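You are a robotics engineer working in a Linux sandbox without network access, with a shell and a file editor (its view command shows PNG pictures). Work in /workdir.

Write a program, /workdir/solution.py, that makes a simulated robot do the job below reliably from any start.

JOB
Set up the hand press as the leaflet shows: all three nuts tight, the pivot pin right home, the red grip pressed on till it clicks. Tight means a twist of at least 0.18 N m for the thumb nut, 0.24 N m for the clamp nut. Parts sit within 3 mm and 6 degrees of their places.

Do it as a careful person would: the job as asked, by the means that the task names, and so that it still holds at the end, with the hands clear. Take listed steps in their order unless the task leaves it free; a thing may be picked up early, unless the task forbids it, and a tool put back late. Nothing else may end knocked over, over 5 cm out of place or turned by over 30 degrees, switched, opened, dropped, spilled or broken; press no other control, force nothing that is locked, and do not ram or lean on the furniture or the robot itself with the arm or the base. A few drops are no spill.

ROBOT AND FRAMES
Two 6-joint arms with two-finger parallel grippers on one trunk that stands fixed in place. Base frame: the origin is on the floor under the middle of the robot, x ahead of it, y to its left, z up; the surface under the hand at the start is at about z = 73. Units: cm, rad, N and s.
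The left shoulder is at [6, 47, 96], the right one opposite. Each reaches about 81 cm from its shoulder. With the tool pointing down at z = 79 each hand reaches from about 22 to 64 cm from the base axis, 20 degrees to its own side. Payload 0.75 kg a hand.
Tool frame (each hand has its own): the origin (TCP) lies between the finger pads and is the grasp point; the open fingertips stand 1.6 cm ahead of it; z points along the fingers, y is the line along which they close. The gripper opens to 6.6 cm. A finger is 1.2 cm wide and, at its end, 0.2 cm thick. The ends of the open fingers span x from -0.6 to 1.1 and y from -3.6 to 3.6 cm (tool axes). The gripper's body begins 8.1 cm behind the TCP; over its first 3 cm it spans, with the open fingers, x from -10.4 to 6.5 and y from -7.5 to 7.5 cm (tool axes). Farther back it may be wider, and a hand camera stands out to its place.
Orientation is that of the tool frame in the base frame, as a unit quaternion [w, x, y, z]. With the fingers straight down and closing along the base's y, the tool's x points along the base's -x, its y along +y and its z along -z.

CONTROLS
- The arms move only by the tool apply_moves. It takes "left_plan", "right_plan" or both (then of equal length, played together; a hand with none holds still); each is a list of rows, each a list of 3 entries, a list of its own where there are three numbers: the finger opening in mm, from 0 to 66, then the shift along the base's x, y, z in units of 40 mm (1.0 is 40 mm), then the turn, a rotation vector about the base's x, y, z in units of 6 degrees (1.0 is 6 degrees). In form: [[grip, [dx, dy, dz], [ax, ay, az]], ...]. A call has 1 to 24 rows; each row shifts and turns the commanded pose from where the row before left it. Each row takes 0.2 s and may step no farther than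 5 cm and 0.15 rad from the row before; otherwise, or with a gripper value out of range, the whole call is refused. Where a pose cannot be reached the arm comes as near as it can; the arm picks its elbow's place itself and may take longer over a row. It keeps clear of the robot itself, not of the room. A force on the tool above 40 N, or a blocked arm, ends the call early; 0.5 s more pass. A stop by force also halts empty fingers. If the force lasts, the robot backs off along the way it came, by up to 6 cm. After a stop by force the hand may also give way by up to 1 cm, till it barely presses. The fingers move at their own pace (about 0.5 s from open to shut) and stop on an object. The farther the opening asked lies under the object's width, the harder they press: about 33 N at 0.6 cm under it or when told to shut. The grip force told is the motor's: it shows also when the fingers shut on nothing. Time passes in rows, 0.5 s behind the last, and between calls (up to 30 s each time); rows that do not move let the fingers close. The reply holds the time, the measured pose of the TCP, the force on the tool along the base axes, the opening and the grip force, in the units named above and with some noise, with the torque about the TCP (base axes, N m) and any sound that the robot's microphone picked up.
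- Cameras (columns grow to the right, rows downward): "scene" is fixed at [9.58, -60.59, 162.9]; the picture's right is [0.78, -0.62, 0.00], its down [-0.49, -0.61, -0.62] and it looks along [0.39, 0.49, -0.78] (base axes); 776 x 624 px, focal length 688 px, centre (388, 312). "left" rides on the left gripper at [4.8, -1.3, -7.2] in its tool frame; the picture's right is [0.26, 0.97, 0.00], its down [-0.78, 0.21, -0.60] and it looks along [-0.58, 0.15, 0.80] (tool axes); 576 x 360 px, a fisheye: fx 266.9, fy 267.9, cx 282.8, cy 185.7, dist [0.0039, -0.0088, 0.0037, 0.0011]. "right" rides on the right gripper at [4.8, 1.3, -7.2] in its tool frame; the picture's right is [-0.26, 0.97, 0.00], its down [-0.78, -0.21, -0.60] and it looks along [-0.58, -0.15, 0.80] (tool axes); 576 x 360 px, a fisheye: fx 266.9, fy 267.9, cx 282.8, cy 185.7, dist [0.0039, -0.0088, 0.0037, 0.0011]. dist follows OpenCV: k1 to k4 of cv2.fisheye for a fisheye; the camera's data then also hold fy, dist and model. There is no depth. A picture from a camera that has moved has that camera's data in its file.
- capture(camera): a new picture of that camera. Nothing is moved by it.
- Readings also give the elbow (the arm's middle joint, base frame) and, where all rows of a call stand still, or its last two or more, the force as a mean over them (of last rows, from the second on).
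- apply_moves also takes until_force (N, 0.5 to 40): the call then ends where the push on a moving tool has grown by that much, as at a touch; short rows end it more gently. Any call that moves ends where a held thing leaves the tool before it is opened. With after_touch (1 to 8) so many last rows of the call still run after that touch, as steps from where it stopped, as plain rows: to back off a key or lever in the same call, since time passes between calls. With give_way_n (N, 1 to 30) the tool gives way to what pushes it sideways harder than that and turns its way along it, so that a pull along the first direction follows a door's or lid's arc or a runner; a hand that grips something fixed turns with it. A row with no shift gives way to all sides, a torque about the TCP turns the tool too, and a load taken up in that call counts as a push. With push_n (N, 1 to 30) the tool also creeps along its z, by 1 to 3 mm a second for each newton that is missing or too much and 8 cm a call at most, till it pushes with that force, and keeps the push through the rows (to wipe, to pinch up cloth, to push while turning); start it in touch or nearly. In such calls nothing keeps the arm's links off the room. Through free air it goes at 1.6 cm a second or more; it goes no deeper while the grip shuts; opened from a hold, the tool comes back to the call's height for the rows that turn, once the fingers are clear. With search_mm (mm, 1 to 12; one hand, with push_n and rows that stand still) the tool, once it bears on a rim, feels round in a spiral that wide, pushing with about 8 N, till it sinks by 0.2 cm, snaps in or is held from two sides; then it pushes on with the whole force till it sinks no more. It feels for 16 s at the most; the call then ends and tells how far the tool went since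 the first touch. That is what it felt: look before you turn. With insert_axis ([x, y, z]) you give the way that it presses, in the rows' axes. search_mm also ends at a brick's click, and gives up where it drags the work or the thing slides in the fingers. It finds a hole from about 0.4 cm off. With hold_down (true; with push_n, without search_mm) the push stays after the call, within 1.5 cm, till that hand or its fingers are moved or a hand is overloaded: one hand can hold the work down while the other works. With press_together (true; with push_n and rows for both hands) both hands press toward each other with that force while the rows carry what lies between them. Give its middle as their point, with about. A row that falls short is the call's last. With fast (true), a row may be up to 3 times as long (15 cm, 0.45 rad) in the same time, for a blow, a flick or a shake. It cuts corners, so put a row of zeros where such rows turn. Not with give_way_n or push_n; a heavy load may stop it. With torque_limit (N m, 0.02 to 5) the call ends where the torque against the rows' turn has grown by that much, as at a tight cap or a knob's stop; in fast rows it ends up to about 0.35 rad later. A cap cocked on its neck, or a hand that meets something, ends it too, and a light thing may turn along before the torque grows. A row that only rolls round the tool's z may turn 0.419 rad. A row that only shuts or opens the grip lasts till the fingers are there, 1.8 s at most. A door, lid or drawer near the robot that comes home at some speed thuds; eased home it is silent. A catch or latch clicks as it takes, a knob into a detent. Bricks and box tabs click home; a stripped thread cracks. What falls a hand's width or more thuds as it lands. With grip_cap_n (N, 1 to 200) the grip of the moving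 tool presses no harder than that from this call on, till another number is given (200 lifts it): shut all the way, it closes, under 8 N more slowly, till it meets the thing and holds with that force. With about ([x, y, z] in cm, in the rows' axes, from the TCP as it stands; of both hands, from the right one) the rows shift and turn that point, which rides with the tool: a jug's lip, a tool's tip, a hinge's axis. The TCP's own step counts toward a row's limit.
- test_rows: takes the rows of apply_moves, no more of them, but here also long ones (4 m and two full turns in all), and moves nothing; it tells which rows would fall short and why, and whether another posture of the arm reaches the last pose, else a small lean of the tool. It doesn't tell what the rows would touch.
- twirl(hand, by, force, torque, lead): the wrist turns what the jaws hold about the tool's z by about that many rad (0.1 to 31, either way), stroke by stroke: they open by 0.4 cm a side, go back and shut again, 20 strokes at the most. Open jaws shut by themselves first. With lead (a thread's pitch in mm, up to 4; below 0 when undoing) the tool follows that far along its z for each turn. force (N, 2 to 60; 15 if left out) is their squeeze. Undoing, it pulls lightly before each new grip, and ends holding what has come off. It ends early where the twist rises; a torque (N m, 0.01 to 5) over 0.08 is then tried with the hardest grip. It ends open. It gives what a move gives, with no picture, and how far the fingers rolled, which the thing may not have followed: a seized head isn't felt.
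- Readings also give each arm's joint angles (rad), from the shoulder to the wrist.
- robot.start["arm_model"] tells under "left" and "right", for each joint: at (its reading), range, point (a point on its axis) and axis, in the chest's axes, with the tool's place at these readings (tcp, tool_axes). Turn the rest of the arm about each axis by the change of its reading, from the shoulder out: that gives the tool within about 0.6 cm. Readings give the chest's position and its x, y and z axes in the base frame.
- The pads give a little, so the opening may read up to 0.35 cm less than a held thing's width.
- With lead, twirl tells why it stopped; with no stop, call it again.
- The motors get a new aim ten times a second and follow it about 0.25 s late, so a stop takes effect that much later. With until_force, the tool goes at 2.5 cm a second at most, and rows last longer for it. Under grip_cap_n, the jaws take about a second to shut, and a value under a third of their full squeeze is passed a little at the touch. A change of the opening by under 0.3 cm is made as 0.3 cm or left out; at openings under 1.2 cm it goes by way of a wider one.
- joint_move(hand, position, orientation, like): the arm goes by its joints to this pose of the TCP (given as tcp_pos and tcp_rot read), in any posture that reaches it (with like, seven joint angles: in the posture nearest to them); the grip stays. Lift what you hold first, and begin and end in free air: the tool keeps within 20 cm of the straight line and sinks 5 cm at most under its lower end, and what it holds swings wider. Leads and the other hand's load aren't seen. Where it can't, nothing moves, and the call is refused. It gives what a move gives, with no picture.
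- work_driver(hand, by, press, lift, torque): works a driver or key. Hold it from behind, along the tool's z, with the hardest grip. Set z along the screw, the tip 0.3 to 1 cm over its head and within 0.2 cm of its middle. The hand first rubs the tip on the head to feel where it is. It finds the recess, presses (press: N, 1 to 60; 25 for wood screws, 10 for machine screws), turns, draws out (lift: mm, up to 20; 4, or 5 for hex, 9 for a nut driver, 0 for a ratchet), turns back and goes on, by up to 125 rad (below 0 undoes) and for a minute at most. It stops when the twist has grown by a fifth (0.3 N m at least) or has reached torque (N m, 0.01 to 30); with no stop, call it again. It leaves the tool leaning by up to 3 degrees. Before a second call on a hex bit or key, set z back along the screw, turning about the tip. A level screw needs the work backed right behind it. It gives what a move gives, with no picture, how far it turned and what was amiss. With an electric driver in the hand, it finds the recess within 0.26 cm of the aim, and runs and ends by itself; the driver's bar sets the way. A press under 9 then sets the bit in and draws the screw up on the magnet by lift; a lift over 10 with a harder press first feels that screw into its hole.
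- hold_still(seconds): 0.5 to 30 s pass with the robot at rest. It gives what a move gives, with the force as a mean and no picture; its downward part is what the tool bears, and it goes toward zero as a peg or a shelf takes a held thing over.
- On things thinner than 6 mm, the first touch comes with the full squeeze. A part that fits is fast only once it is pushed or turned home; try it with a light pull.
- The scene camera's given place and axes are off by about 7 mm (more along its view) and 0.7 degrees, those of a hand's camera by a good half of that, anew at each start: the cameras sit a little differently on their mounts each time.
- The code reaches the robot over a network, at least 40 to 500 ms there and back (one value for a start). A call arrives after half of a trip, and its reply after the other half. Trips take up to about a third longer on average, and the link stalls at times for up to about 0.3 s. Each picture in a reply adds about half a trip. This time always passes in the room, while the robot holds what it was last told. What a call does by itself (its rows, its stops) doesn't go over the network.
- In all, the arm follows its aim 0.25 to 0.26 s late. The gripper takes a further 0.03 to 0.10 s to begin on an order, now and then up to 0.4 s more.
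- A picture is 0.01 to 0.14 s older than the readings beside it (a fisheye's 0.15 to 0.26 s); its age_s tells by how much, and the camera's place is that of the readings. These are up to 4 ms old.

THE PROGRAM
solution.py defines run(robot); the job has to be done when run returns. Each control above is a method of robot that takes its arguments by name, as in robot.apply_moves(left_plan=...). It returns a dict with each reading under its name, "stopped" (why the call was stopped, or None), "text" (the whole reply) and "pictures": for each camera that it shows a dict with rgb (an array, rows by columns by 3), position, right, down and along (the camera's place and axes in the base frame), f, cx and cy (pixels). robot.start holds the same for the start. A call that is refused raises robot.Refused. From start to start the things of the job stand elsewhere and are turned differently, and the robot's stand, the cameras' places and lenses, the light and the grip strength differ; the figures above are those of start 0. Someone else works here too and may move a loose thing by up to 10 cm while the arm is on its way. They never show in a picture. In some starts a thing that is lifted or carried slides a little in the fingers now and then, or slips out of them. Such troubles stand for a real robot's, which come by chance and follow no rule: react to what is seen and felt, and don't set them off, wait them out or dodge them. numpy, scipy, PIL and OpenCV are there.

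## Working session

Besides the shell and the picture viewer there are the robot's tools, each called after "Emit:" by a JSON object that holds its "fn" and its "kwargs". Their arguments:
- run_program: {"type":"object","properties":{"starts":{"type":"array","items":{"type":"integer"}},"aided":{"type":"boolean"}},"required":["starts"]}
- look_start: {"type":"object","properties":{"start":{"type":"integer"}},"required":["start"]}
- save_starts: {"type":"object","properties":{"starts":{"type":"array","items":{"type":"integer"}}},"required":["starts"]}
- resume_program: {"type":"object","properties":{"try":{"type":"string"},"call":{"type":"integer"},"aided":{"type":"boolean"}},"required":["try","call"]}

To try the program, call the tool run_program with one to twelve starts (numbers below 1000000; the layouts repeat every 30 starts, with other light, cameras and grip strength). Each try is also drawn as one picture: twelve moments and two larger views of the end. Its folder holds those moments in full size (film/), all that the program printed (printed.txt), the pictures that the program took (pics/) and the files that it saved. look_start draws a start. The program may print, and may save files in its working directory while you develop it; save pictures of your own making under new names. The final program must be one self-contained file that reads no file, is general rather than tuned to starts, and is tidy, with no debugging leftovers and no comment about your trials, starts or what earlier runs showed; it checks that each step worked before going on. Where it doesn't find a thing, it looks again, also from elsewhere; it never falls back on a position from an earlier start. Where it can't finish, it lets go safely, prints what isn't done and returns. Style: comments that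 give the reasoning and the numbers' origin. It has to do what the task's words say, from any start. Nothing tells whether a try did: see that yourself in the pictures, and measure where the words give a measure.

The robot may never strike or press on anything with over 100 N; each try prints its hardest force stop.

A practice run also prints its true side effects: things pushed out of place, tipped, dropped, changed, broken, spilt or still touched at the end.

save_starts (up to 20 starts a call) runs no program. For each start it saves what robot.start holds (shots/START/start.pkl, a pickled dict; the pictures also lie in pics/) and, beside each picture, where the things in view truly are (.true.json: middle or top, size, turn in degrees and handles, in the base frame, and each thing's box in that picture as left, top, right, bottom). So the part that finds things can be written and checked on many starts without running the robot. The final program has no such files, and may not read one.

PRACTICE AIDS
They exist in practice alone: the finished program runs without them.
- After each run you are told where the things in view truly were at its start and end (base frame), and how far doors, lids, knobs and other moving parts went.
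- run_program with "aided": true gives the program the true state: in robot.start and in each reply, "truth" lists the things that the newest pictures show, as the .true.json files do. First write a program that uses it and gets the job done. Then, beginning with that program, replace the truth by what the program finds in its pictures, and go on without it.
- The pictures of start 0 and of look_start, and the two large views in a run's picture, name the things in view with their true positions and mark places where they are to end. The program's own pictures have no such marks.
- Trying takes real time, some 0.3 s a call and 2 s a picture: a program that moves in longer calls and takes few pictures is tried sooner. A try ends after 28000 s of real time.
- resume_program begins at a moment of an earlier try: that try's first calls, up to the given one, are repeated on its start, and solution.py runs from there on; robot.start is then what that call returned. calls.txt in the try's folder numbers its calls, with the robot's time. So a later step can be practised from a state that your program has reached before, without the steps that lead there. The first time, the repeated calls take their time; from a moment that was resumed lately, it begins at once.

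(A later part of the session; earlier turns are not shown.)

View /workdir/tmp/a.jpg

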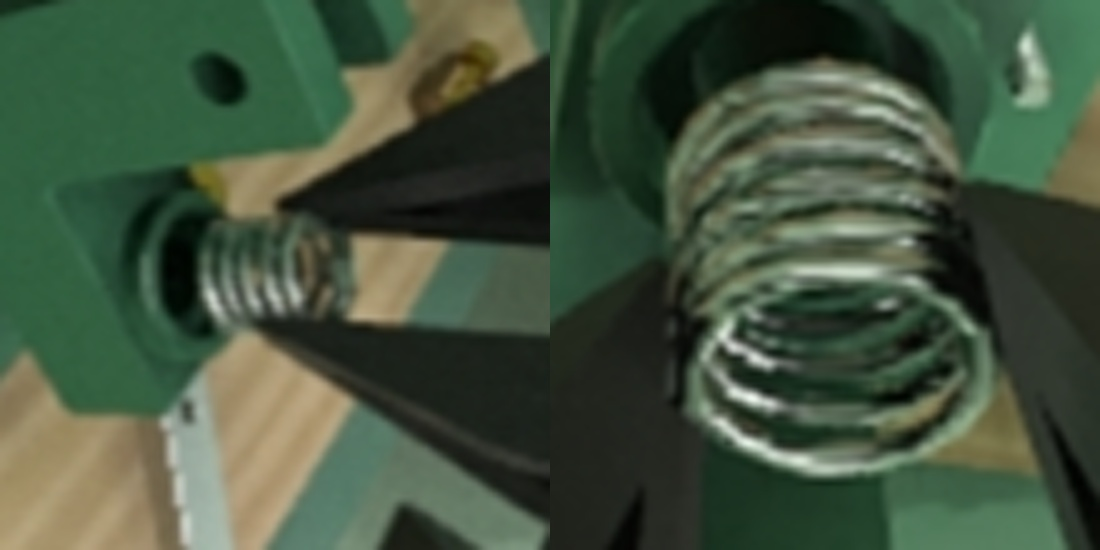

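```bash
cd /workdir && wc -l src/*.py dev/*.py && cat build.sh
```

```text
 camera reading = TCP reading*MOUNT + constant base-frame offset (~1mm, per arm/start) -> running median. build.sh: src/*.py -> dev/core.py ; ./build.sh dev/x.py -> solution.py with x appended; ./build.sh final
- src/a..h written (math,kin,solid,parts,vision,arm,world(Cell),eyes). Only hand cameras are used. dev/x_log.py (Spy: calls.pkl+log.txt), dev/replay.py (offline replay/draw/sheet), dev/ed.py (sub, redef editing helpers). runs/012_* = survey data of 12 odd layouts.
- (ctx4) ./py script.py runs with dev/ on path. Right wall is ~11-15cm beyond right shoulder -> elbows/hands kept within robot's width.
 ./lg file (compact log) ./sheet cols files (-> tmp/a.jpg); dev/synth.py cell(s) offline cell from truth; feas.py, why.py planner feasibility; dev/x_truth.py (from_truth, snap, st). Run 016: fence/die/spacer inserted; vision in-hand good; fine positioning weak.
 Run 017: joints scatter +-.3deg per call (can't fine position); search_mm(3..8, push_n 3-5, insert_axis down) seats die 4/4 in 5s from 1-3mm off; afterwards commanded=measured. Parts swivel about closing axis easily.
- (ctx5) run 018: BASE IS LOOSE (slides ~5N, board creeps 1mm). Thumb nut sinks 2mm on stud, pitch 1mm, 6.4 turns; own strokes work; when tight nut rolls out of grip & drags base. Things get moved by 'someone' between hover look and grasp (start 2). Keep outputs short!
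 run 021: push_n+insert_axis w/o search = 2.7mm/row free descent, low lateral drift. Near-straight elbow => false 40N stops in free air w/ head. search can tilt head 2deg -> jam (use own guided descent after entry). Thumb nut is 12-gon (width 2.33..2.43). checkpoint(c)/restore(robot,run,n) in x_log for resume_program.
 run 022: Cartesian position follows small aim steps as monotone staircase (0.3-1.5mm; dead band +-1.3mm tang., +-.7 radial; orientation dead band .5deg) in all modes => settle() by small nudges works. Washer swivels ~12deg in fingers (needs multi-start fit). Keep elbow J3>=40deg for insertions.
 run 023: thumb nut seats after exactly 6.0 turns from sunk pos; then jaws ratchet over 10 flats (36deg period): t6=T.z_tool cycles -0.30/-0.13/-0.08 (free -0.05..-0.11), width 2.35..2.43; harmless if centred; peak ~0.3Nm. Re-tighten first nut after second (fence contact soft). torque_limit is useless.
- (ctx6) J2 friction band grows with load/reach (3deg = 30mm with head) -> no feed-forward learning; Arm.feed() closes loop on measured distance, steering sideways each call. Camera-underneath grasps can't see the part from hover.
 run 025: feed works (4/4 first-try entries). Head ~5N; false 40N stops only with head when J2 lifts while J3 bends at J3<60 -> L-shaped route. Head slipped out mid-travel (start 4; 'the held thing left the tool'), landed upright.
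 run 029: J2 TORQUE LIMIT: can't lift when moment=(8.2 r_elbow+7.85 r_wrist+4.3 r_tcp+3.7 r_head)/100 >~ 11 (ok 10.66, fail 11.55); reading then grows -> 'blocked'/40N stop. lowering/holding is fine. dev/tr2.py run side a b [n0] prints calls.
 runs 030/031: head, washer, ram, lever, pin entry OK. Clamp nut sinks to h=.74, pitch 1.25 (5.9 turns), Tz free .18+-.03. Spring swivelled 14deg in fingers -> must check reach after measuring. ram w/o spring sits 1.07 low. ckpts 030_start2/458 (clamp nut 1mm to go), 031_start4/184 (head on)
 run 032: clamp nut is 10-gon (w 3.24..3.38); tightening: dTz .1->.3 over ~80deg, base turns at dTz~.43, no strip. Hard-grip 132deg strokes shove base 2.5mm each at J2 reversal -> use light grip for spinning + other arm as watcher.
    95 src/a_math.py
    38 src/b_kin.py
   115 src/c_solid.py
    48 src/d_parts.py
   211 src/e_vision.py
   293 src/f_arm.py
   174 src/g_world.py
   135 src/h_eyes.py
    85 src/i_part.py
   153 src/j_hands.py
    73 src/k_fit.py
    79 dev/a_math.py
    17 dev/ba0.py
    44 dev/ba1.py
    16 dev/ba2.py
    33 dev/ba3.py
    51 dev/c_solid.py
    54 dev/carve.py
  1440 dev/core.py
    17 dev/crops.py
    12 dev/ed.py
    22 dev/err.py
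    13 dev/feas.py
    10 dev/hand.py
    35 dev/kin.py
    32 dev/planviews.py
    59 dev/pm.py
    40 dev/replay.py
    63 dev/rig0.py
    22 dev/synth.py
    15 dev/t_spring.py
     8 dev/tr2.py
    33 dev/track.py
     6 dev/tri.py
    88 dev/vis0.py
    18 dev/why.py
    72 dev/x_all.py
    22 dev/x_hand.py
    29 dev/x_ins.py
    19 dev/x_lift.py
    36 dev/x_log.py
    29 dev/x_nut.py
     6 dev/x_survey.py
    14 dev/x_sweep.py
    13 dev/x_tq.py
    28 dev/x_truth.py
  3915 total
#!/bin/bash
# concatenates src/*.py into dev/core.py (and, with an argument, into solution.py)
cd /workdir; python3 - "$@" <<'PY'
import glob,sys
s='\n\n\n'.join(open(f).read().strip('\n') for f in sorted(glob.glob('src/*.py')))+'\n'
open('dev/core.py','w').write(s)
if sys.argv[1:]: open('solution.py','w').write(s+(''.join('\n\n'+open(f).read() for f in sys.argv[1:] if f!='final')))
PY
```

```bash
cd /workdir && cat src/a_math.py src/b_kin.py src/c_solid.py src/d_parts.py
```

```text
import dataclasses
import functools
import itertools
import types

import cv2
import numpy as np
from scipy.linalg import block_diag
from scipy.spatial import ConvexHull, cKDTree
from scipy.spatial.transform import Rotation

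# Lengths are in cm, angles in rad, forces in N. A pose is a 4 x 4 matrix.
# The helpers take single values or stacks of them.

DEG = np.pi / 180
X, Y, Z = np.eye(3)
norm = np.linalg.norm
inv = np.linalg.inv
random = np.random.default_rng(0)


def unit(v):
    return v / np.maximum(norm(v, axis=-1, keepdims=True), 1e-12)


def dot(a, b):
    return (a * b).sum(-1)


def angle(a, b):
    return np.arccos(np.clip(dot(unit(a), unit(b)), -1, 1))


def rot(v):
    return Rotation.from_rotvec(v).as_matrix()


def rotvec(R):
    return Rotation.from_matrix(R).as_rotvec()


def about(axis, angles):
    cross = np.cross(np.eye(3), axis)
    return np.eye(3) + np.multiply.outer(np.sin(angles), cross) + np.multiply.outer(1 - np.cos(angles), cross @ cross)


def turn_onto(a, b):
    """The smallest rotation that takes direction a to direction b."""
    return rot(unit(np.cross(a, b)) * angle(a, b)[..., None])


def pose(p=(0, 0, 0), R=np.eye(3)):
    M = np.zeros(np.broadcast_shapes(np.shape(p)[:-1], R.shape[:-2]) + (4, 4))
    M[..., :3, :3], M[..., :3, 3], M[..., 3, 3] = R, p, 1
    return M


def place(M, points):
    """Points of M's frame in the outer frame; for several poses, one set of points each."""
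    points = np.asarray(points, float)
    origin = M[..., :3, 3] if points.ndim == 1 else M[..., None, :3, 3]
    return points @ M[..., :3, :3].swapaxes(-1, -2) + origin


def shifted(M, d):
    return pose(d) @ M


def turned(M, R, pivot):
    return pose(pivot - R @ pivot, R) @ M


def nudged(M, step):
    """M turned about its own origin by step[:3] and shifted by step[3:]."""
    return pose(M[..., :3, 3] + step[..., 3:], rot(step[..., :3]) @ M[..., :3, :3])


def step_to(A, B):
    """The step with nudged(A, step) == B."""
    turn = rotvec(B[..., :3, :3] @ A[..., :3, :3].swapaxes(-1, -2))
    return np.concatenate([turn, B[..., :3, 3] - A[..., :3, 3]], axis=-1)


def carried_over(offset):
    """The matrix that restates a step about a point as one about the point `offset` from it."""
    return np.block([[np.eye(3), np.zeros((3, 3))], [np.cross(offset, np.eye(3)), np.eye(3)]])


def planar_doubt(degrees, shift):
    """The covariance of a step for a thing that keeps lying flat."""
    return np.diag([2e-4, 2e-4, degrees * DEG, shift, shift, 2e-3]) ** 2


def grid(*axes):
    return np.stack(np.meshgrid(*axes, indexing="ij"), -1).reshape(-1, len(axes))
# ---------------------------------------------------------------- kinematics

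# Link lengths as robot.start["arm_model"] gives them. Poses here are relative to the shoulder.
UPPER_ARM, FOREARM, WRIST_TO_TCP = 30.585, 30.0, 19.97
CRANK = 0.196           # the elbow stands this far ahead of the shoulder's zero
TOOL_AXES = np.array([[0, 0, 1], [0, 1, 0], [-1, 0, 0]])


def links(q):
    """Elbow, wrist and tool pose at the joint angles q."""
    q = np.asarray(q).T
    waist = about(Z, q[0])
    elbow = (waist @ about(Y, q[1] + CRANK))[..., 2] * UPPER_ARM
    forearm = waist @ about(Y, q[1] + q[2] - np.pi / 2)
    wrist = elbow + forearm[..., 0] * FOREARM
    hand = forearm @ about(X, q[3]) @ about(Y, q[4]) @ about(X, q[5])
    return elbow, wrist, pose(wrist + hand[..., 0] * WRIST_TO_TCP, hand @ TOOL_AXES)


def forward(q):
    return links(q)[2]


def inverse(M):
    """Joint angles for a tool pose, with the elbow up; out of reach the elbow is straight."""
    x, y, z = (M[..., :3, 3] - M[..., :3, 2] * WRIST_TO_TCP).T
    span = x * x + y * y + z * z - UPPER_ARM ** 2 - FOREARM ** 2
    bend = np.arccos(np.clip(span / (2 * UPPER_ARM * FOREARM), -1, 1))
    rise = np.arctan2(FOREARM * np.sin(bend), UPPER_ARM + FOREARM * np.cos(bend))
    waist, lean = np.arctan2(y, x), np.arctan2(np.hypot(x, y), z) - rise
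    W = about(Y, np.pi / 2 - lean - bend) @ about(Z, -waist) @ M[..., :3, :3] @ TOOL_AXES.T
    return np.stack([waist, lean - CRANK, bend + CRANK, np.arctan2(W[..., 1, 0], -W[..., 2, 0]),
                     np.arccos(np.clip(W[..., 0, 0], -1, 1)), np.arctan2(W[..., 0, 1], W[..., 0, 2])], -1)


def jacobian(poses_of, x):
    """The steps of a pose for unit changes of the numbers x, as columns."""
    return step_to(poses_of(x), poses_of(x + 1e-5 * np.eye(len(x)))).T / 1e-5
# ---------------------------------------------------------------- shapes

class Solid:
    """A rectangle of half sizes (a, b), grown by the radii of a profile [(radius, z), ...].

    That covers boxes, rounded boxes and turned parts; a profile of one point is the rim of a hole.
    `pieces` are the short bits of edge that can show in a picture: middle, direction and the
    normals of the two faces. `creases` tells which of them show even where they are no outline.
    """

    def __init__(self, profile, frame=np.eye(4), a=0.0, b=0.0, creases=None, sharpness=1.0):
        profile = np.array(profile, float)
        self.flat = len(profile) == 1
        steps = 9 if profile[:, 0].max() > 0.5 else 6 if a == 0 else 2
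        turns = np.concatenate([np.linspace(k, k + 1, steps + 1) for k in range(4)]) * np.pi / 2
        outward = about(Z, turns) @ X
        corners = np.repeat([[a, b, 0], [-a, b, 0], [-a, -b, 0], [a, -b, 0]], steps + 1, axis=0)
        rings = [corners + r * outward + z * Z for r, z in profile]
        slopes = unit(np.diff(profile, axis=0)[:, ::-1] * [1, -1])
        faces = [unit(outward + np.roll(outward, -1, 0)) * s + Z * c
                 for s, c in [(0, 1 if self.flat else -1), *slopes, (0, 1)]]
        edges = []
        for i, ring in enumerate(rings):
            shows = itertools.repeat(creases is None or i in creases)
            edges += zip(ring, np.roll(ring, -1, 0), faces[i], faces[i + 1], shows)
            if i:
                shows = (steps == 2) & (np.arange(len(ring)) % 3 == 1)
                edges += zip(rings[i - 1], ring, faces[i], np.roll(faces[i], 1, 0), shows)
        pieces, shown = [], []
        for p, q, n1, n2, shows in edges:
            count = int(np.ceil(norm(q - p) / (0.35 + 0.03 * max(a, b)) - 1e-6))
            # With this sense, the face that is seen tells on which side of an outline the part lies.
            along = (q - p) * np.copysign(1, (q - p) @ np.cross(n1, n2))
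            pieces += [[p + (q - p) * (k + 0.5) / count, along / count, n1, n2] for k in range(count)]
            shown += [shows * sharpness] * count
        self.pieces, self.creases = np.array(pieces) @ frame[:3, :3].T, np.array(shown)
        self.pieces[:, 0] += frame[:3, 3]
        self.vertices = place(frame, np.vstack(rings))
        normals = np.vstack([about(Z, np.linspace(0, 2 * np.pi, 8 if a else 12, False)) @ X, Z, -Z]) @ frame[:3, :3].T
        self.hull = np.c_[normals, -(self.vertices @ normals.T).max(0)]

    def moved(self, M):
        return types.SimpleNamespace(vertices=place(M, self.vertices), hull=self.hull @ inv(M))


def box(xs, ys, zs, corner=0.0, soft=0.0):
    """A box whose upright edges have the radius `corner` and whose others have the radius `soft`."""
    corner = max(corner, soft)
    sizes = pose([np.mean(xs), np.mean(ys), 0]), np.ptp(xs) / 2 - corner, np.ptp(ys) / 2 - corner
    if not soft:
        return Solid([(corner, z) for z in zs], *sizes)
    arc = soft * np.array([(1, 0), (0.293, 0.293), (0, 1)])
    profile = [(corner - r, zs[0] + z) for r, z in arc] + [(corner - r, zs[1] - z) for r, z in arc[::-1]]
    return Solid(profile, *sizes, creases=(1, 4), sharpness=0.3)    # only a broad change of shade


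def rod(radius, zs, x=0.0, y=0.0):
    return Solid([(radius, z) for z in zs], pose([x, y, 0]))


def rim(centre, radius=0.0, square=0.0, facing=0):
    """The mouth of a round or square hole, facing up or turned by `facing` degrees about x."""
    return Solid([(radius, 0)], pose(centre, about(X, facing * DEG)), square, square)


def outside(hull, points):
    """About how far points lie outside a hull of planes; below zero inside it."""
    return (points @ hull[:, :3].T + hull[:, 3]).max(-1)


def passage(hull, starts, steps):
    """The multiples of `steps` at which lines enter and leave a hull."""
    rate = steps @ hull[:, :3].T + 1e-12
    at = -(starts @ hull[:, :3].T + hull[:, 3]) / rate
    return np.where(rate < 0, at, -np.inf).max(-1), np.where(rate > 0, at, np.inf).min(-1)


def hidden(eyes, points, hulls):
    blocked = np.zeros((points - eyes).shape[:-1], bool)
    for hull in hulls:
        enter, leave = passage(hull, eyes, points - eyes)
        blocked |= np.maximum(enter, 0) < np.minimum(leave, 1)
    return blocked


def grown(hulls, margin):
    return [hull - [0, 0, 0, margin] for hull in hulls]


class Shape:
    """Solids joined into one thing of one colour."""

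    def __init__(self, colour, *solids):
        self.colour = colour
        self.solids = [s for s in solids if not s.flat]
        pieces, creases, owners = [], [], []
        for s in solids:
            bare = np.ones(len(s.pieces), bool)
            for other in self.solids:
                bare &= s.flat or other is s or outside(other.hull, s.pieces[:, 0]) > 0.05
            pieces += list(s.pieces[bare])
            creases += list(s.creases[bare])
            owners += [-1 if s.flat else self.solids.index(s)] * bare.sum()
        self.pieces, self.creases, self.owners = np.array(pieces), np.array(creases), np.array(owners)
        self.vertices = np.vstack([s.vertices for s in self.solids])
        self.centre = (self.vertices.min(0) + self.vertices.max(0)) / 2
        self.radius = norm(self.vertices - self.centre, axis=1).max()
        self.points = thinned(self.pieces[:, 0], 0.5 + 0.15 * self.radius)

    def distance(self, points):
        return np.min([outside(s.hull, points) for s in self.solids], axis=0)


def thinned(points, cell):
    return points[np.unique(np.floor(points / cell), axis=0, return_index=True)[1]]
# ---------------------------------------------------------------- the press and its parts

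# All work is done in the press's frame: its origin lies under the middle of the base, on the work
# board, with the column toward +x. The sizes were measured in close pictures by the hand cameras.
TABLE, BOARD_X, BOARD_Y = -0.9, (-21.73, 11.72), (-40, 40)
PLATE_TOP, COLUMN_X, COLUMN_TOP, SPINDLE_TOP = 2.0, 5.5, 15.6, 17.2
STUD_X, STUD_Y, STUD_TOP, DIE_X = -1.4, 5.0, 4.0, -5.0
RAM_HOLDER = np.array([4, -33, 4])

BOARD = Shape("wood", box(BOARD_X, BOARD_Y, (TABLE, 0)))
HOLDERS = Shape("wood", box((2.2, 5.8), (-34.8, -31.2), (0, 4)), rim(RAM_HOLDER, 0.73),
                box((-17.8, -14.2), (-17.8, -14.2), (0, 1.2)), rim((-16, -16, 1.2), 0.625),
                box((-18.4, -13.6), (15.62, 16.38), (0, 0.8)),
                box((-16.8, -15.2), (-29.2, -26.8), (0, 1.55)))
BASE = Shape("green", Solid([(1.25, 0), (1.25, 1.8), (1.05, PLATE_TOP)], a=7.25, b=5.75, sharpness=0.3),
             rim((DIE_X, 0, PLATE_TOP), 0.61))
POSTS = Shape("steel", box((4.5, 6.5), (-1, 1), (PLATE_TOP, COLUMN_TOP), 0.05),
              rod(0.39, (COLUMN_TOP, SPINDLE_TOP), COLUMN_X),
              *[rod(0.29, (PLATE_TOP, STUD_TOP), STUD_X, y) for y in (-STUD_Y, STUD_Y)])

FENCE = Shape("steel", box((-6.6, 6.6), (-1.1, 1.1), (0, 1.2)),
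              *[rim((x, 0, z), 0.354, facing=f) for x in (-5, 5) for z, f in ((1.2, 0), (0, 180))])
DIE = Shape("dark", Solid([(0.47, 0), (0.57, 0.1), (0.57, 1.1)]),
            Solid([(1.29, 1.1), (1.29, 2.33), (1.12, 2.5)], creases=(0, 2)))
SPACER = Shape("dark", box((-1.6, 1.6), (-1.6, 1.6), (0, 5.5), 0.3),
               rim((0, 0, 5.5), square=1.07), rim((0, 0, 0), square=1.07, facing=180))
THUMB_NUT = Shape("brass", Solid([(1.17, 0), (1.25, 0.08), (1.25, 1.2), (1.17, 1.28)], creases=(1, 2)),
                  rim((0, 0, 1.28), 0.305), rim((0, 0, 0), 0.305, facing=180))
HEAD = Shape("green", box((-1.8, 1.8), (-1.8, 1.8), (0, 8.4), soft=0.2), rim((0, 0, 8.4), square=1.06),
             box((-12.5, 0), (-1.8, 1.8), (0, 2.8), soft=0.2),
             box((-7.2, -4), (-1.8, 1.8), (0.5, 6.17), soft=0.2),
             box((-7.2, -4), (0.755, 1.8), (1, 8.6), soft=0.2),
             box((-7.2, -4), (-1.8, -0.755), (1, 8.6), soft=0.2),
             box((-4.45, -4), (-1.8, 1.8), (1, 8.6), soft=0.2),
             rim((-5.8, 1.8, 7.2), 0.43, facing=-90), rim((-5.8, -1.8, 7.2), 0.43, facing=90),
             rod(1.6, (2.8, 3.3), -10.5), rim((-10.5, 0, 3.3), 1.155))
WASHER = Shape("steel", rod(1.5, (0, 0.4)), rim((0, 0, 0.4), 0.42), rim((0, 0, 0), 0.42, facing=180))
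CLAMP_NUT = Shape("dark", Solid([(1.6, 0), (1.7, 0.1), (1.7, 1.9), (1.6, 2)], creases=(1, 2)))
SPRING = Shape("steel", rod(1.06, (0, 2.2)), rim((0, 0, 2.2), 0.85), rim((0, 0, 0), 0.85, facing=180))
RAM = Shape("steel", Solid([(0.39, 0), (0.69, 1), (0.69, 8)], creases=(0,)), rod(1.19, (8, 9.15)))
LEVER = Shape("dark", box((-4.48, 4.52), (-0.68, 0.68), (0, 1.98)),
              Solid([(0.48, 1.98), (0.48, 7.4), (0.38, 7.5)], pose([-3.39, 0, 0])),
              rim((3.22, 0.68, 1), 0.43, facing=-90), rim((3.22, -0.68, 1), 0.43, facing=90))
PIN = Shape("brass", Solid([(0.18, 0), (0.4, 0.6), (0.4, 4.2)], creases=(0,)), rod(0.79, (4.2, 5.5)))
GRIP = Shape("red", Solid([(1.185, 0), (1.1, 0.4), (1.03, 1), (1.155, 2.2), (1.18, 5), (1.13, 5.9), (0.9, 6.35)],
                          creases=(0, 6)))
# The leaflet leans back by 30 degrees on its stand; its frame lies at the middle of its lower edge.
LEAFLET = Shape("white", Solid([(0, 0), (0, 30)], pose(R=about(Y, 30 * DEG)), a=0.15, b=21))
```

```bash
cd /workdir && cat src/e_vision.py src/h_eyes.py
```

```text
# ---------------------------------------------------------------- pictures

class Lens:
    """A hand camera's fisheye, after OpenCV's model."""

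    def __init__(self, picture):
        self.size = np.array(picture["rgb"].shape[1::-1])
        self.focal = np.array([picture["f"], picture["fy"]])
        self.centre = np.array([picture["cx"], picture["cy"]]) - 0.5    # counted from a pixel's middle
        self.terms = np.r_[picture["dist"][::-1], 1]
        self.lit = self.open_area([])

    def project(self, points):
        across = np.hypot(points[..., :1], points[..., 1:2]) + 1e-9
        off_axis = np.arctan2(across, points[..., 2:])
        bent = off_axis * np.polyval(self.terms, np.minimum(off_axis ** 2, 2.2))
        return points[..., :2] * (bent / across) * self.focal + self.centre

    def open_area(self, bodies):
        """The pixels inside the lens's dark rim that none of these convex bodies covers."""
        area = np.zeros(self.size[::-1], np.uint8)
        cv2.circle(area, self.centre.astype(int).tolist(), int(1.08 * self.focal[0]), 1, -1)
        cv2.rectangle(area, (0, 0), (self.size - 1).tolist(), 0, 7)
        for points in bodies:
            ahead = points[angle(points, Z) < 80 * DEG]
            if len(ahead) > 2:
                cv2.fillConvexPoly(area, cv2.convexHull(self.project(ahead).astype(np.int32)), 0)
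        return cv2.erode(area, np.ones((7, 7))) > 0


def lookup(image, pixels):
    at = (pixels + 0.5).astype(int)
    return image[at[..., 1].clip(0, image.shape[0] - 1), at[..., 0].clip(0, image.shape[1] - 1)]


def blurred(image, sigma):
    return cv2.GaussianBlur(image.astype(np.float32), (0, 0), sigma)


def above(values, limit, width):
    """A soft comparison, from 0 to 1."""
    return 0.5 + 0.5 * np.tanh((values - limit) / width)


class View:
    """One picture, with the pose of its camera and the parts of the robot that were in its way."""
    FAINT = 0.035       # a step of this share of the brightness per pixel is just above grain

    def __init__(self, rgb, lens, camera, bodies):
        self.rgb, self.lens, self.pose = rgb, lens, camera
        self.open = lens.open_area(bodies)
        self.robot = grown([hull_of(points) for points in bodies], 0.15)
        self.wood = np.array([205, 175, 125])
        self.maps = {}

    def pixels(self, points):
        return self.lens.project((points - self.pose[:3, 3]) @ self.pose[:3, :3])

    def shows(self, points, hulls):
        return lookup(self.open, self.pixels(points)) & ~hidden(self.pose[:3, 3], points, hulls)

    def balance(self, hulls):
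        """Take the bare board as the measure for brightness and colour cast."""
        points = grid(np.arange(*BOARD_X), np.arange(*BOARD_Y), [0.05])
        points = points[self.shows(points, hulls)]
        if len(points) > 50:
            self.wood = np.percentile(lookup(self.rgb, self.pixels(points)), 60, axis=0)
        self.maps.clear()

    def channels(self):
        """Brightness and two colour differences, and the brightness of the surroundings."""
        mix = np.array([[0.33, 0.33, 0.33], [0.8, -0.8, 0], [0.35, 0.35, -0.7]]) / 255
        image = blurred(self.rgb @ mix.T, 0.6)
        return image, blurred(image[..., 0], 3) + 0.15

    def likeness(self, colour):
        red, green, blue = np.log((blurred(self.rgb, 0.8) + 8) / np.float32(self.wood + 8)).transpose(2, 0, 1)
        light, warm, cold = (red + green + blue) / 3, red - green, blue - green
        if colour == "wood":
            return above(warm, -0.14, 0.04) * above(cold, -0.3, 0.1) * above(-cold, -0.24, 0.05)
        if colour == "green":
            return above(-warm, 0.4, 0.1)
        if colour == "dark":
            return above(-light, 0.65, 0.2) * above(warm, -0.4, 0.1) * above(cold, 0.05, 0.1)
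        if colour == "brass":
            return above(-cold, 0.25, 0.1) * above(-warm, -0.4, 0.1)
        if colour == "red":
            return above(warm, 0.45, 0.15)
        return above(light, -0.5, 0.2) * above(warm, -0.42, 0.06) * above(cold - warm, 0.18, 0.08)

    def coarse_maps(self, colour, blur):
        """Where the colour lies, and the edges with their doubled direction, so that clutter cancels."""
        if (colour, blur) not in self.maps:
            tint = blurred(self.likeness(colour) * self.open, blur) / (blurred(self.open, blur) + 1e-3)
            self.maps[colour, blur] = tint.astype(np.float16)
        if blur not in self.maps:
            image, level = self.channels
            gx, gy = cv2.Sobel(image, -1, 1, 0) / 8, cv2.Sobel(image, -1, 0, 1) / 8
            xx, xy, yy = dot(gx, gx), dot(gx, gy), dot(gy, gy)
            edges = np.dstack([xx - yy, 2 * xy]) / (xx + yy + (self.FAINT * level) ** 2)[..., None]
            self.maps[blur] = (blurred(edges * self.open[..., None], blur / 2) * (1 + blur / 6)).astype(np.float16)
        return self.maps[colour, blur], self.maps[blur]

    def trace(self, middles, directions):
        """Pixel, outward normal and length of edge pieces given in the camera's frame."""
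        a, b = self.lens.project(middles - directions / 2), self.lens.project(middles + directions / 2)
        return (a + b) / 2, unit(b - a)[:, ::-1] * [-1, 1], norm(b - a, axis=1)

    def rate(self, shape, poses, blur):
        """For each pose: the length of outline that the picture bears out, and the length in view."""
        stride = slice(None, None, 1 + 2 * (len(shape.pieces) // (1400 if blur < 3 else 500)))
        middles, directions, first, second = shape.pieces[stride].swapaxes(0, 1)
        seen_from = inv(self.pose) @ poses
        eyes = inv(seen_from)[:, :3, 3]
        facing = eyes @ first.T > dot(middles, first), eyes @ second.T > dot(middles, second)
        which, piece = np.nonzero(facing[0] != facing[1])
        R, side = seen_from[which, :3, :3], np.where(facing[0][which, piece], 1, -1)[:, None]
        pixel, outward, length = self.trace(np.einsum("nij,nj->ni", R, middles[piece]) + seen_from[which, :3, 3],
                                            np.einsum("nij,nj->ni", R, directions[piece] * side))
        tint, edges = self.coarse_maps(shape.colour, blur)
        nx, ny = outward.T
        edge = dot(lookup(edges, pixel), np.c_[nx * nx - ny * ny, 2 * nx * ny])
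        inner, outer = [lookup(tint, pixel + k * blur * outward).astype(float) for k in (-1, 1)]
        length *= lookup(self.open, pixel)
        found = edge * (0.25 + 0.25 * inner) + 0.5 * (inner - outer)
        return np.array([np.bincount(which, length * share, len(poses)) for share in (found, 1)])

    def edges(self, shape, M, hulls):
        """The edge pieces that should show: points, pixels, normals, lengths and weights."""
        eye = place(inv(M), self.pose[:3, 3])
        first, second = dot((eye - shape.pieces[:, :1]), shape.pieces[:, 2:]).T > 0
        weight = np.where(first != second, 1, shape.creases * first)
        keep = np.flatnonzero(weight)
        for i, solid in enumerate(shape.solids):
            behind = hidden(eye, shape.pieces[keep, 0], grown([solid.hull], -0.07))
            keep = keep[~behind | (shape.owners[keep] == i)]
        seen_from = inv(self.pose) @ M
        points, near = place(M, shape.pieces[keep, 0]), place(seen_from, shape.pieces[keep, 0])
        pixel, normal, length = self.trace(near, shape.pieces[keep, 1] @ seen_from[:3, :3].T)
        free = lookup(self.lens.lit, pixel)
        free[free] = ~(hidden(np.zeros(3), near[free], self.robot)
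                       | hidden(self.pose[:3, 3], points[free], grown(hulls, -0.04)))
        length = np.minimum(length, 8)
        return points[free], pixel[free], normal[free], length[free], (weight[keep] * length / 4)[free]

    def probe(self, pixel, normal, length, reach):
        """How far along each normal the picture has an edge, and how distinct that is (0 to 1)."""
        image, level = self.channels
        steps = np.arange(-reach - 1, reach + 1.01, 0.5)
        line = pixel[:, None] + steps[:, None] * normal[:, None]
        aside = (normal[:, ::-1] * [1, -1] * length[:, None] / 3)[:, None]
        profile = sum(cv2.remap(image, np.float32(line + k * aside), None, cv2.INTER_CUBIC,
                                borderMode=cv2.BORDER_REPLICATE) for k in (-1, 0, 1)) / 3
        slope = norm(profile[:, 2:] - profile[:, :-2], axis=2) / lookup(level, pixel)[:, None]
        a, b, c, steps = slope[:, :-2], slope[:, 1:-1], slope[:, 2:], steps[2:-2]
        distinct = b * b / (b * b + self.FAINT ** 2) * ((b >= a) & (b > c))
        best = np.arange(len(b)), (distinct * np.sqrt(b) * np.exp(-1.5 * (steps / reach) ** 2)).argmax(1)
        between = (0.25 * (c - a) / np.maximum(2 * b - a - c, 1e-6)).clip(-0.25, 0.25)
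        return steps[best[1]] + between[best], distinct[best]

    def evidence(self, shape, M, hulls, reach, pivot):
        """What the edges say about a step of the shape about the pivot."""
        points, pixel, normal, length, weight = self.edges(shape, M, hulls)
        if not len(points):
            return Evidence()
        offset, distinct = self.probe(pixel, normal, length, reach)
        gain = np.stack([dot(self.pixels(points + 1e-3 * a) - self.pixels(points), normal) * 1e3
                         for a in (X, Y, Z)], 1)
        J = np.c_[np.cross(points - pivot, gain), gain]
        # An edge is found to 0.25 px, but neighbours err alike, so each counts as good to 0.6 px.
        trust = weight * distinct / (1 + (2.5 * offset / reach) ** 2) ** 2 / 0.6 ** 2
        return Evidence(J.T @ (J * trust[:, None]), J.T @ (trust * offset),
                        weight @ (distinct * np.exp(-(offset / 1.2) ** 4)), weight.sum())


@dataclasses.dataclass
class Evidence:
    """Normal equations for a step, and how much of the expected edge length was found."""
    information: np.ndarray = dataclasses.field(default_factory=lambda: np.zeros((6, 6)))
    pull: np.ndarray = dataclasses.field(default_factory=lambda: np.zeros(6))
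    found: float = 0.0
    expected: float = 0.0

    def __add__(self, other):
        return Evidence(self.information + other.information, self.pull + other.pull,
                        self.found + other.found, self.expected + other.expected)

    def through(self, slopes):
        return Evidence(slopes.T @ self.information @ slopes, slopes.T @ self.pull, self.found, self.expected)

    @property
    def merit(self):
        return self.found - 0.3 * self.expected

    @property
    def support(self):
        return self.found / (self.expected + 2)


def evolve(rate, doubt, count, blurs):
    """The best rated step within the doubt: keep the best few and scatter new ones round them, ever closer."""
    steps = random.multivariate_normal(np.zeros(6), doubt, count)
    for stage, blur in enumerate(blurs):
        best = steps[np.argsort(0.002 * dot(steps @ inv(doubt), steps) - rate(steps, blur))[:12]]
        parents = np.repeat(best, 25, axis=0)
        # Differences between good steps point along the valley in which the best one lies.
        along = random.permutation(parents) - random.permutation(parents)
        scatter = random.multivariate_normal(np.zeros(6), doubt, len(parents)) * 0.3 * 0.55 ** stage
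        steps = np.vstack([best, parents + 0.4 * along + scatter])
    return best[0]
# ---------------------------------------------------------------- looking

class Eyes(Cell):
    """Takes pictures from well chosen places and fits the known shapes to them."""

    def look(self, arm):
        """A picture whose camera is placed by the board and the base; the arm learns from it."""
        rgb, q = arm.capture()
        for holder in self.arms:
            if holder.load:
                holder.load.pose = holder.tool() @ holder.in_hand
        expected, doubt = arm.camera(q, arm.errors), arm.camera_doubt(q)
        own = [place(inv(expected) @ arm.tool(q), points) for points in arm.fingers()]
        view = View(rgb, arm.lens, expected, own + [place(inv(expected), b) for b in self.other(arm).bodies()])
        fits = [self.fit_camera(view, expected, expected, doubt)]
        while len(fits) < 4 and max(fit[0].support for fit in fits) < 0.72 and len(arm.sightings) < 6:
            fits.append(self.fit_camera(view, self.search_camera(view, expected, doubt), expected, doubt))
        evidence, (camera, base), covariance = max(fits, key=lambda fit: fit[0].merit)
        view.pose, view.support = expected, evidence.support
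        if view.support > 0.55:
            view.pose, self.base_doubt = camera, covariance[6:, 6:] + planar_doubt(0.03, 0.005)
            self.move(self.base, pose(base[:3, 3] * [1, 1, 0], about(Z, rotvec(base[:3, :3])[2])))
            # Take out what the arm knew before, so that it isn't counted twice.
            news = inv(covariance[:6, :6]) - inv(doubt) + 0.01 * np.eye(6)
            arm.learn(q, nudged(camera, inv(news) @ inv(doubt) @ step_to(expected, camera)), news)
        view.tool = arm.tool(q)
        view.balance(self.hulls())
        return view

    def search_camera(self, view, expected, doubt):
        """The camera pose within the doubt that best lays the board and base on their colours."""
        def rate(steps, blur):
            worlds = view.pose @ inv(nudged(expected, steps))
            found, length = sum(view.rate(t.shape, worlds @ t.pose, blur) for t in (self.board, self.base))
            return found / (length + 600)

        return nudged(expected, evolve(rate, doubt, 1000, (14, 14, 7, 7, 4, 4)))

    def search_part(self, part, start, views, doubt):
        """The pose within the doubt, which is given at the part's middle, whose outlines show best."""
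        def poses(steps):
            return nudged(start @ pose(part.shape.centre), steps) @ pose(-part.shape.centre)

        def rate(steps, blur):
            found, length = sum(view.rate(part.shape, poses(steps), blur) for view in views)
            return found / (length + 60)

        return poses(evolve(rate, doubt, 600, (7, 4, 4, 2, 2)))

    def fit_camera(self, view, start, expected, doubt):
        """Fit the camera and the base together. Returns the evidence, both poses and their covariance."""
        before, prior = np.array([expected, self.base.pose]), inv(block_diag(doubt, self.base_doubt))
        poses, step = np.array([start, self.base.pose]), np.zeros(12)
        for reach in (7, 4, 2, 2, 2):
            view.pose, base = poses = nudged(poses, step.reshape(2, 6))
            self.move(self.base, base)
            eye, evidence = view.pose[:3, 3], Evidence(0, 0)
            for t in self.landmarks:
                slopes = np.c_[-np.eye(6), carried_over(eye - base[:3, 3]) * (self.base in (t, t.host))]
                evidence += view.evidence(t.shape, t.pose, self.hulls([t]), reach, eye).through(slopes)
            covariance = inv(evidence.information + prior)
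            step = covariance @ (evidence.pull + prior @ step_to(poses, before).ravel())
        self.move(self.base, before[1])
        return evidence, nudged(poses, step.reshape(2, 6)), covariance

    def fit_part(self, part, start, views, doubt, reaches=(8, 5, 3, 2, 2)):
        """The pose that best fits the views, given the doubt about `start` at the part's middle."""
        hulls, middle = self.hulls([part]), pose(part.shape.centre)
        M, step = start @ middle, np.zeros(6)
        for reach in reaches:
            M = nudged(M, step)
            evidence = sum((view.evidence(part.shape, M @ inv(middle), hulls, reach, M[:3, 3]) for view in views),
                           Evidence())
            step = inv(evidence.information + inv(doubt)) @ (evidence.pull + inv(doubt) @ step_to(M, start @ middle))
        return nudged(M, step) @ inv(middle), evidence

    def refit(self, part, views, doubt):
        starts = [part.pose, self.search_part(part, part.pose, views, doubt)]
        return max((self.fit_part(part, M, views, doubt) for M in starts), key=lambda fit: fit[1].merit)

    def viewpoints(self, arm, points, distances, elevations, besides=()):
        """Joint angles from which the arm sees the points, best first; unlike the cameras `besides` is good."""
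        count, centre = 2500, points.mean(0)
        outward = about(Z, random.uniform(0, 2 * np.pi, count)) @ about(Y, -random.uniform(*elevations, count) * DEG) @ X
        slant = rot(random.normal(size=(count, 3)) * [0.3, 0.2, 0])
        axes = turn_onto(Z, -outward) @ about(Z, random.uniform(0, 2 * np.pi, count)) @ slant
        cameras = pose(centre + outward * random.uniform(*distances, (count, 1)), axes)
        q = arm.solve(cameras @ inv(arm.mount))
        keep = arm.reaches(q, 3 * DEG)
        q, cameras, outward = q[keep], cameras[keep], outward[keep]
        if not len(q):
            return
        area = arm.lens.open_area([place(inv(arm.mount), p) for p in arm.fingers()])
        in_picture = lookup(blurred(area, 12) > 0.9, arm.lens.project(place(inv(cameras), points)))
        hulls = [h for h in self.hulls() if outside(h, points).mean() > 0.3]
        hulls = grown(hulls, -0.1) + grown([hull_of(b) for b in self.other(arm).bodies()], 0.3)
        merit = (in_picture & ~hidden(cameras[:, None, :3, 3], points, hulls)).mean(1)
        for camera in besides:
            merit *= 0.3 + 0.7 * np.sin(angle(outward, camera[:3, 3] - centre)).clip(0, 0.8) / 0.8
        merit -= 0.03 * np.abs(q - arm.q).max(1) + 0.1 * norm(cameras[:, :3, 3] - centre, axis=1) / distances[0]
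        for best in np.array_split(np.argsort(-merit), len(q) // 40 + 1):
            yield from q[best[self.clear(arm, q[best], self.TRAVEL_ROOM)]]

    def face(self, arm, points, distances, elevations=(30, 85), besides=()):
        for q in itertools.islice(self.viewpoints(arm, points, distances, elevations, besides), 5):
            if self.route(arm, q):
                return self.travel(arm, q)
        raise Setback("no place to look from")

    def survey(self):
        """Pictures of the whole board and the table round it."""
        views = []
        for arm in self.arms:
            for x, y in ((-12, 9), (9, 9), (9, 31), (-12, 31)):
                patch = grid(x + np.linspace(-12, 12, 5), arm.sign * y + np.linspace(-13, 13, 5), [1])
                self.face(arm, patch, (27, 36), (48, 88))
                views.append(self.look(arm))
            self.park(arm)
        return views

    def find_press(self):
        """Look from high above until each arm has seen where the board and the base are."""
        for arm in self.arms:
            arm.jump(arm.parked)
        for arm in self.arms:
            for attempt in range(6):
                turn = about(Z, -arm.sign * (0.9 + 0.15 * attempt * (-1) ** attempt)) @ about(Y, np.pi - 0.3)
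                arm.jump(inverse(inv(arm.stand) @ pose([42, arm.sign * (10 + 2 * attempt), 108], turn)))
                self.look(arm)
                if arm.sightings:
                    break
            else:
                raise Setback("the press's base is not to be seen")
            arm.jump(arm.parked)
        self.ground = self.lay_out_room(unexplored=True)
```

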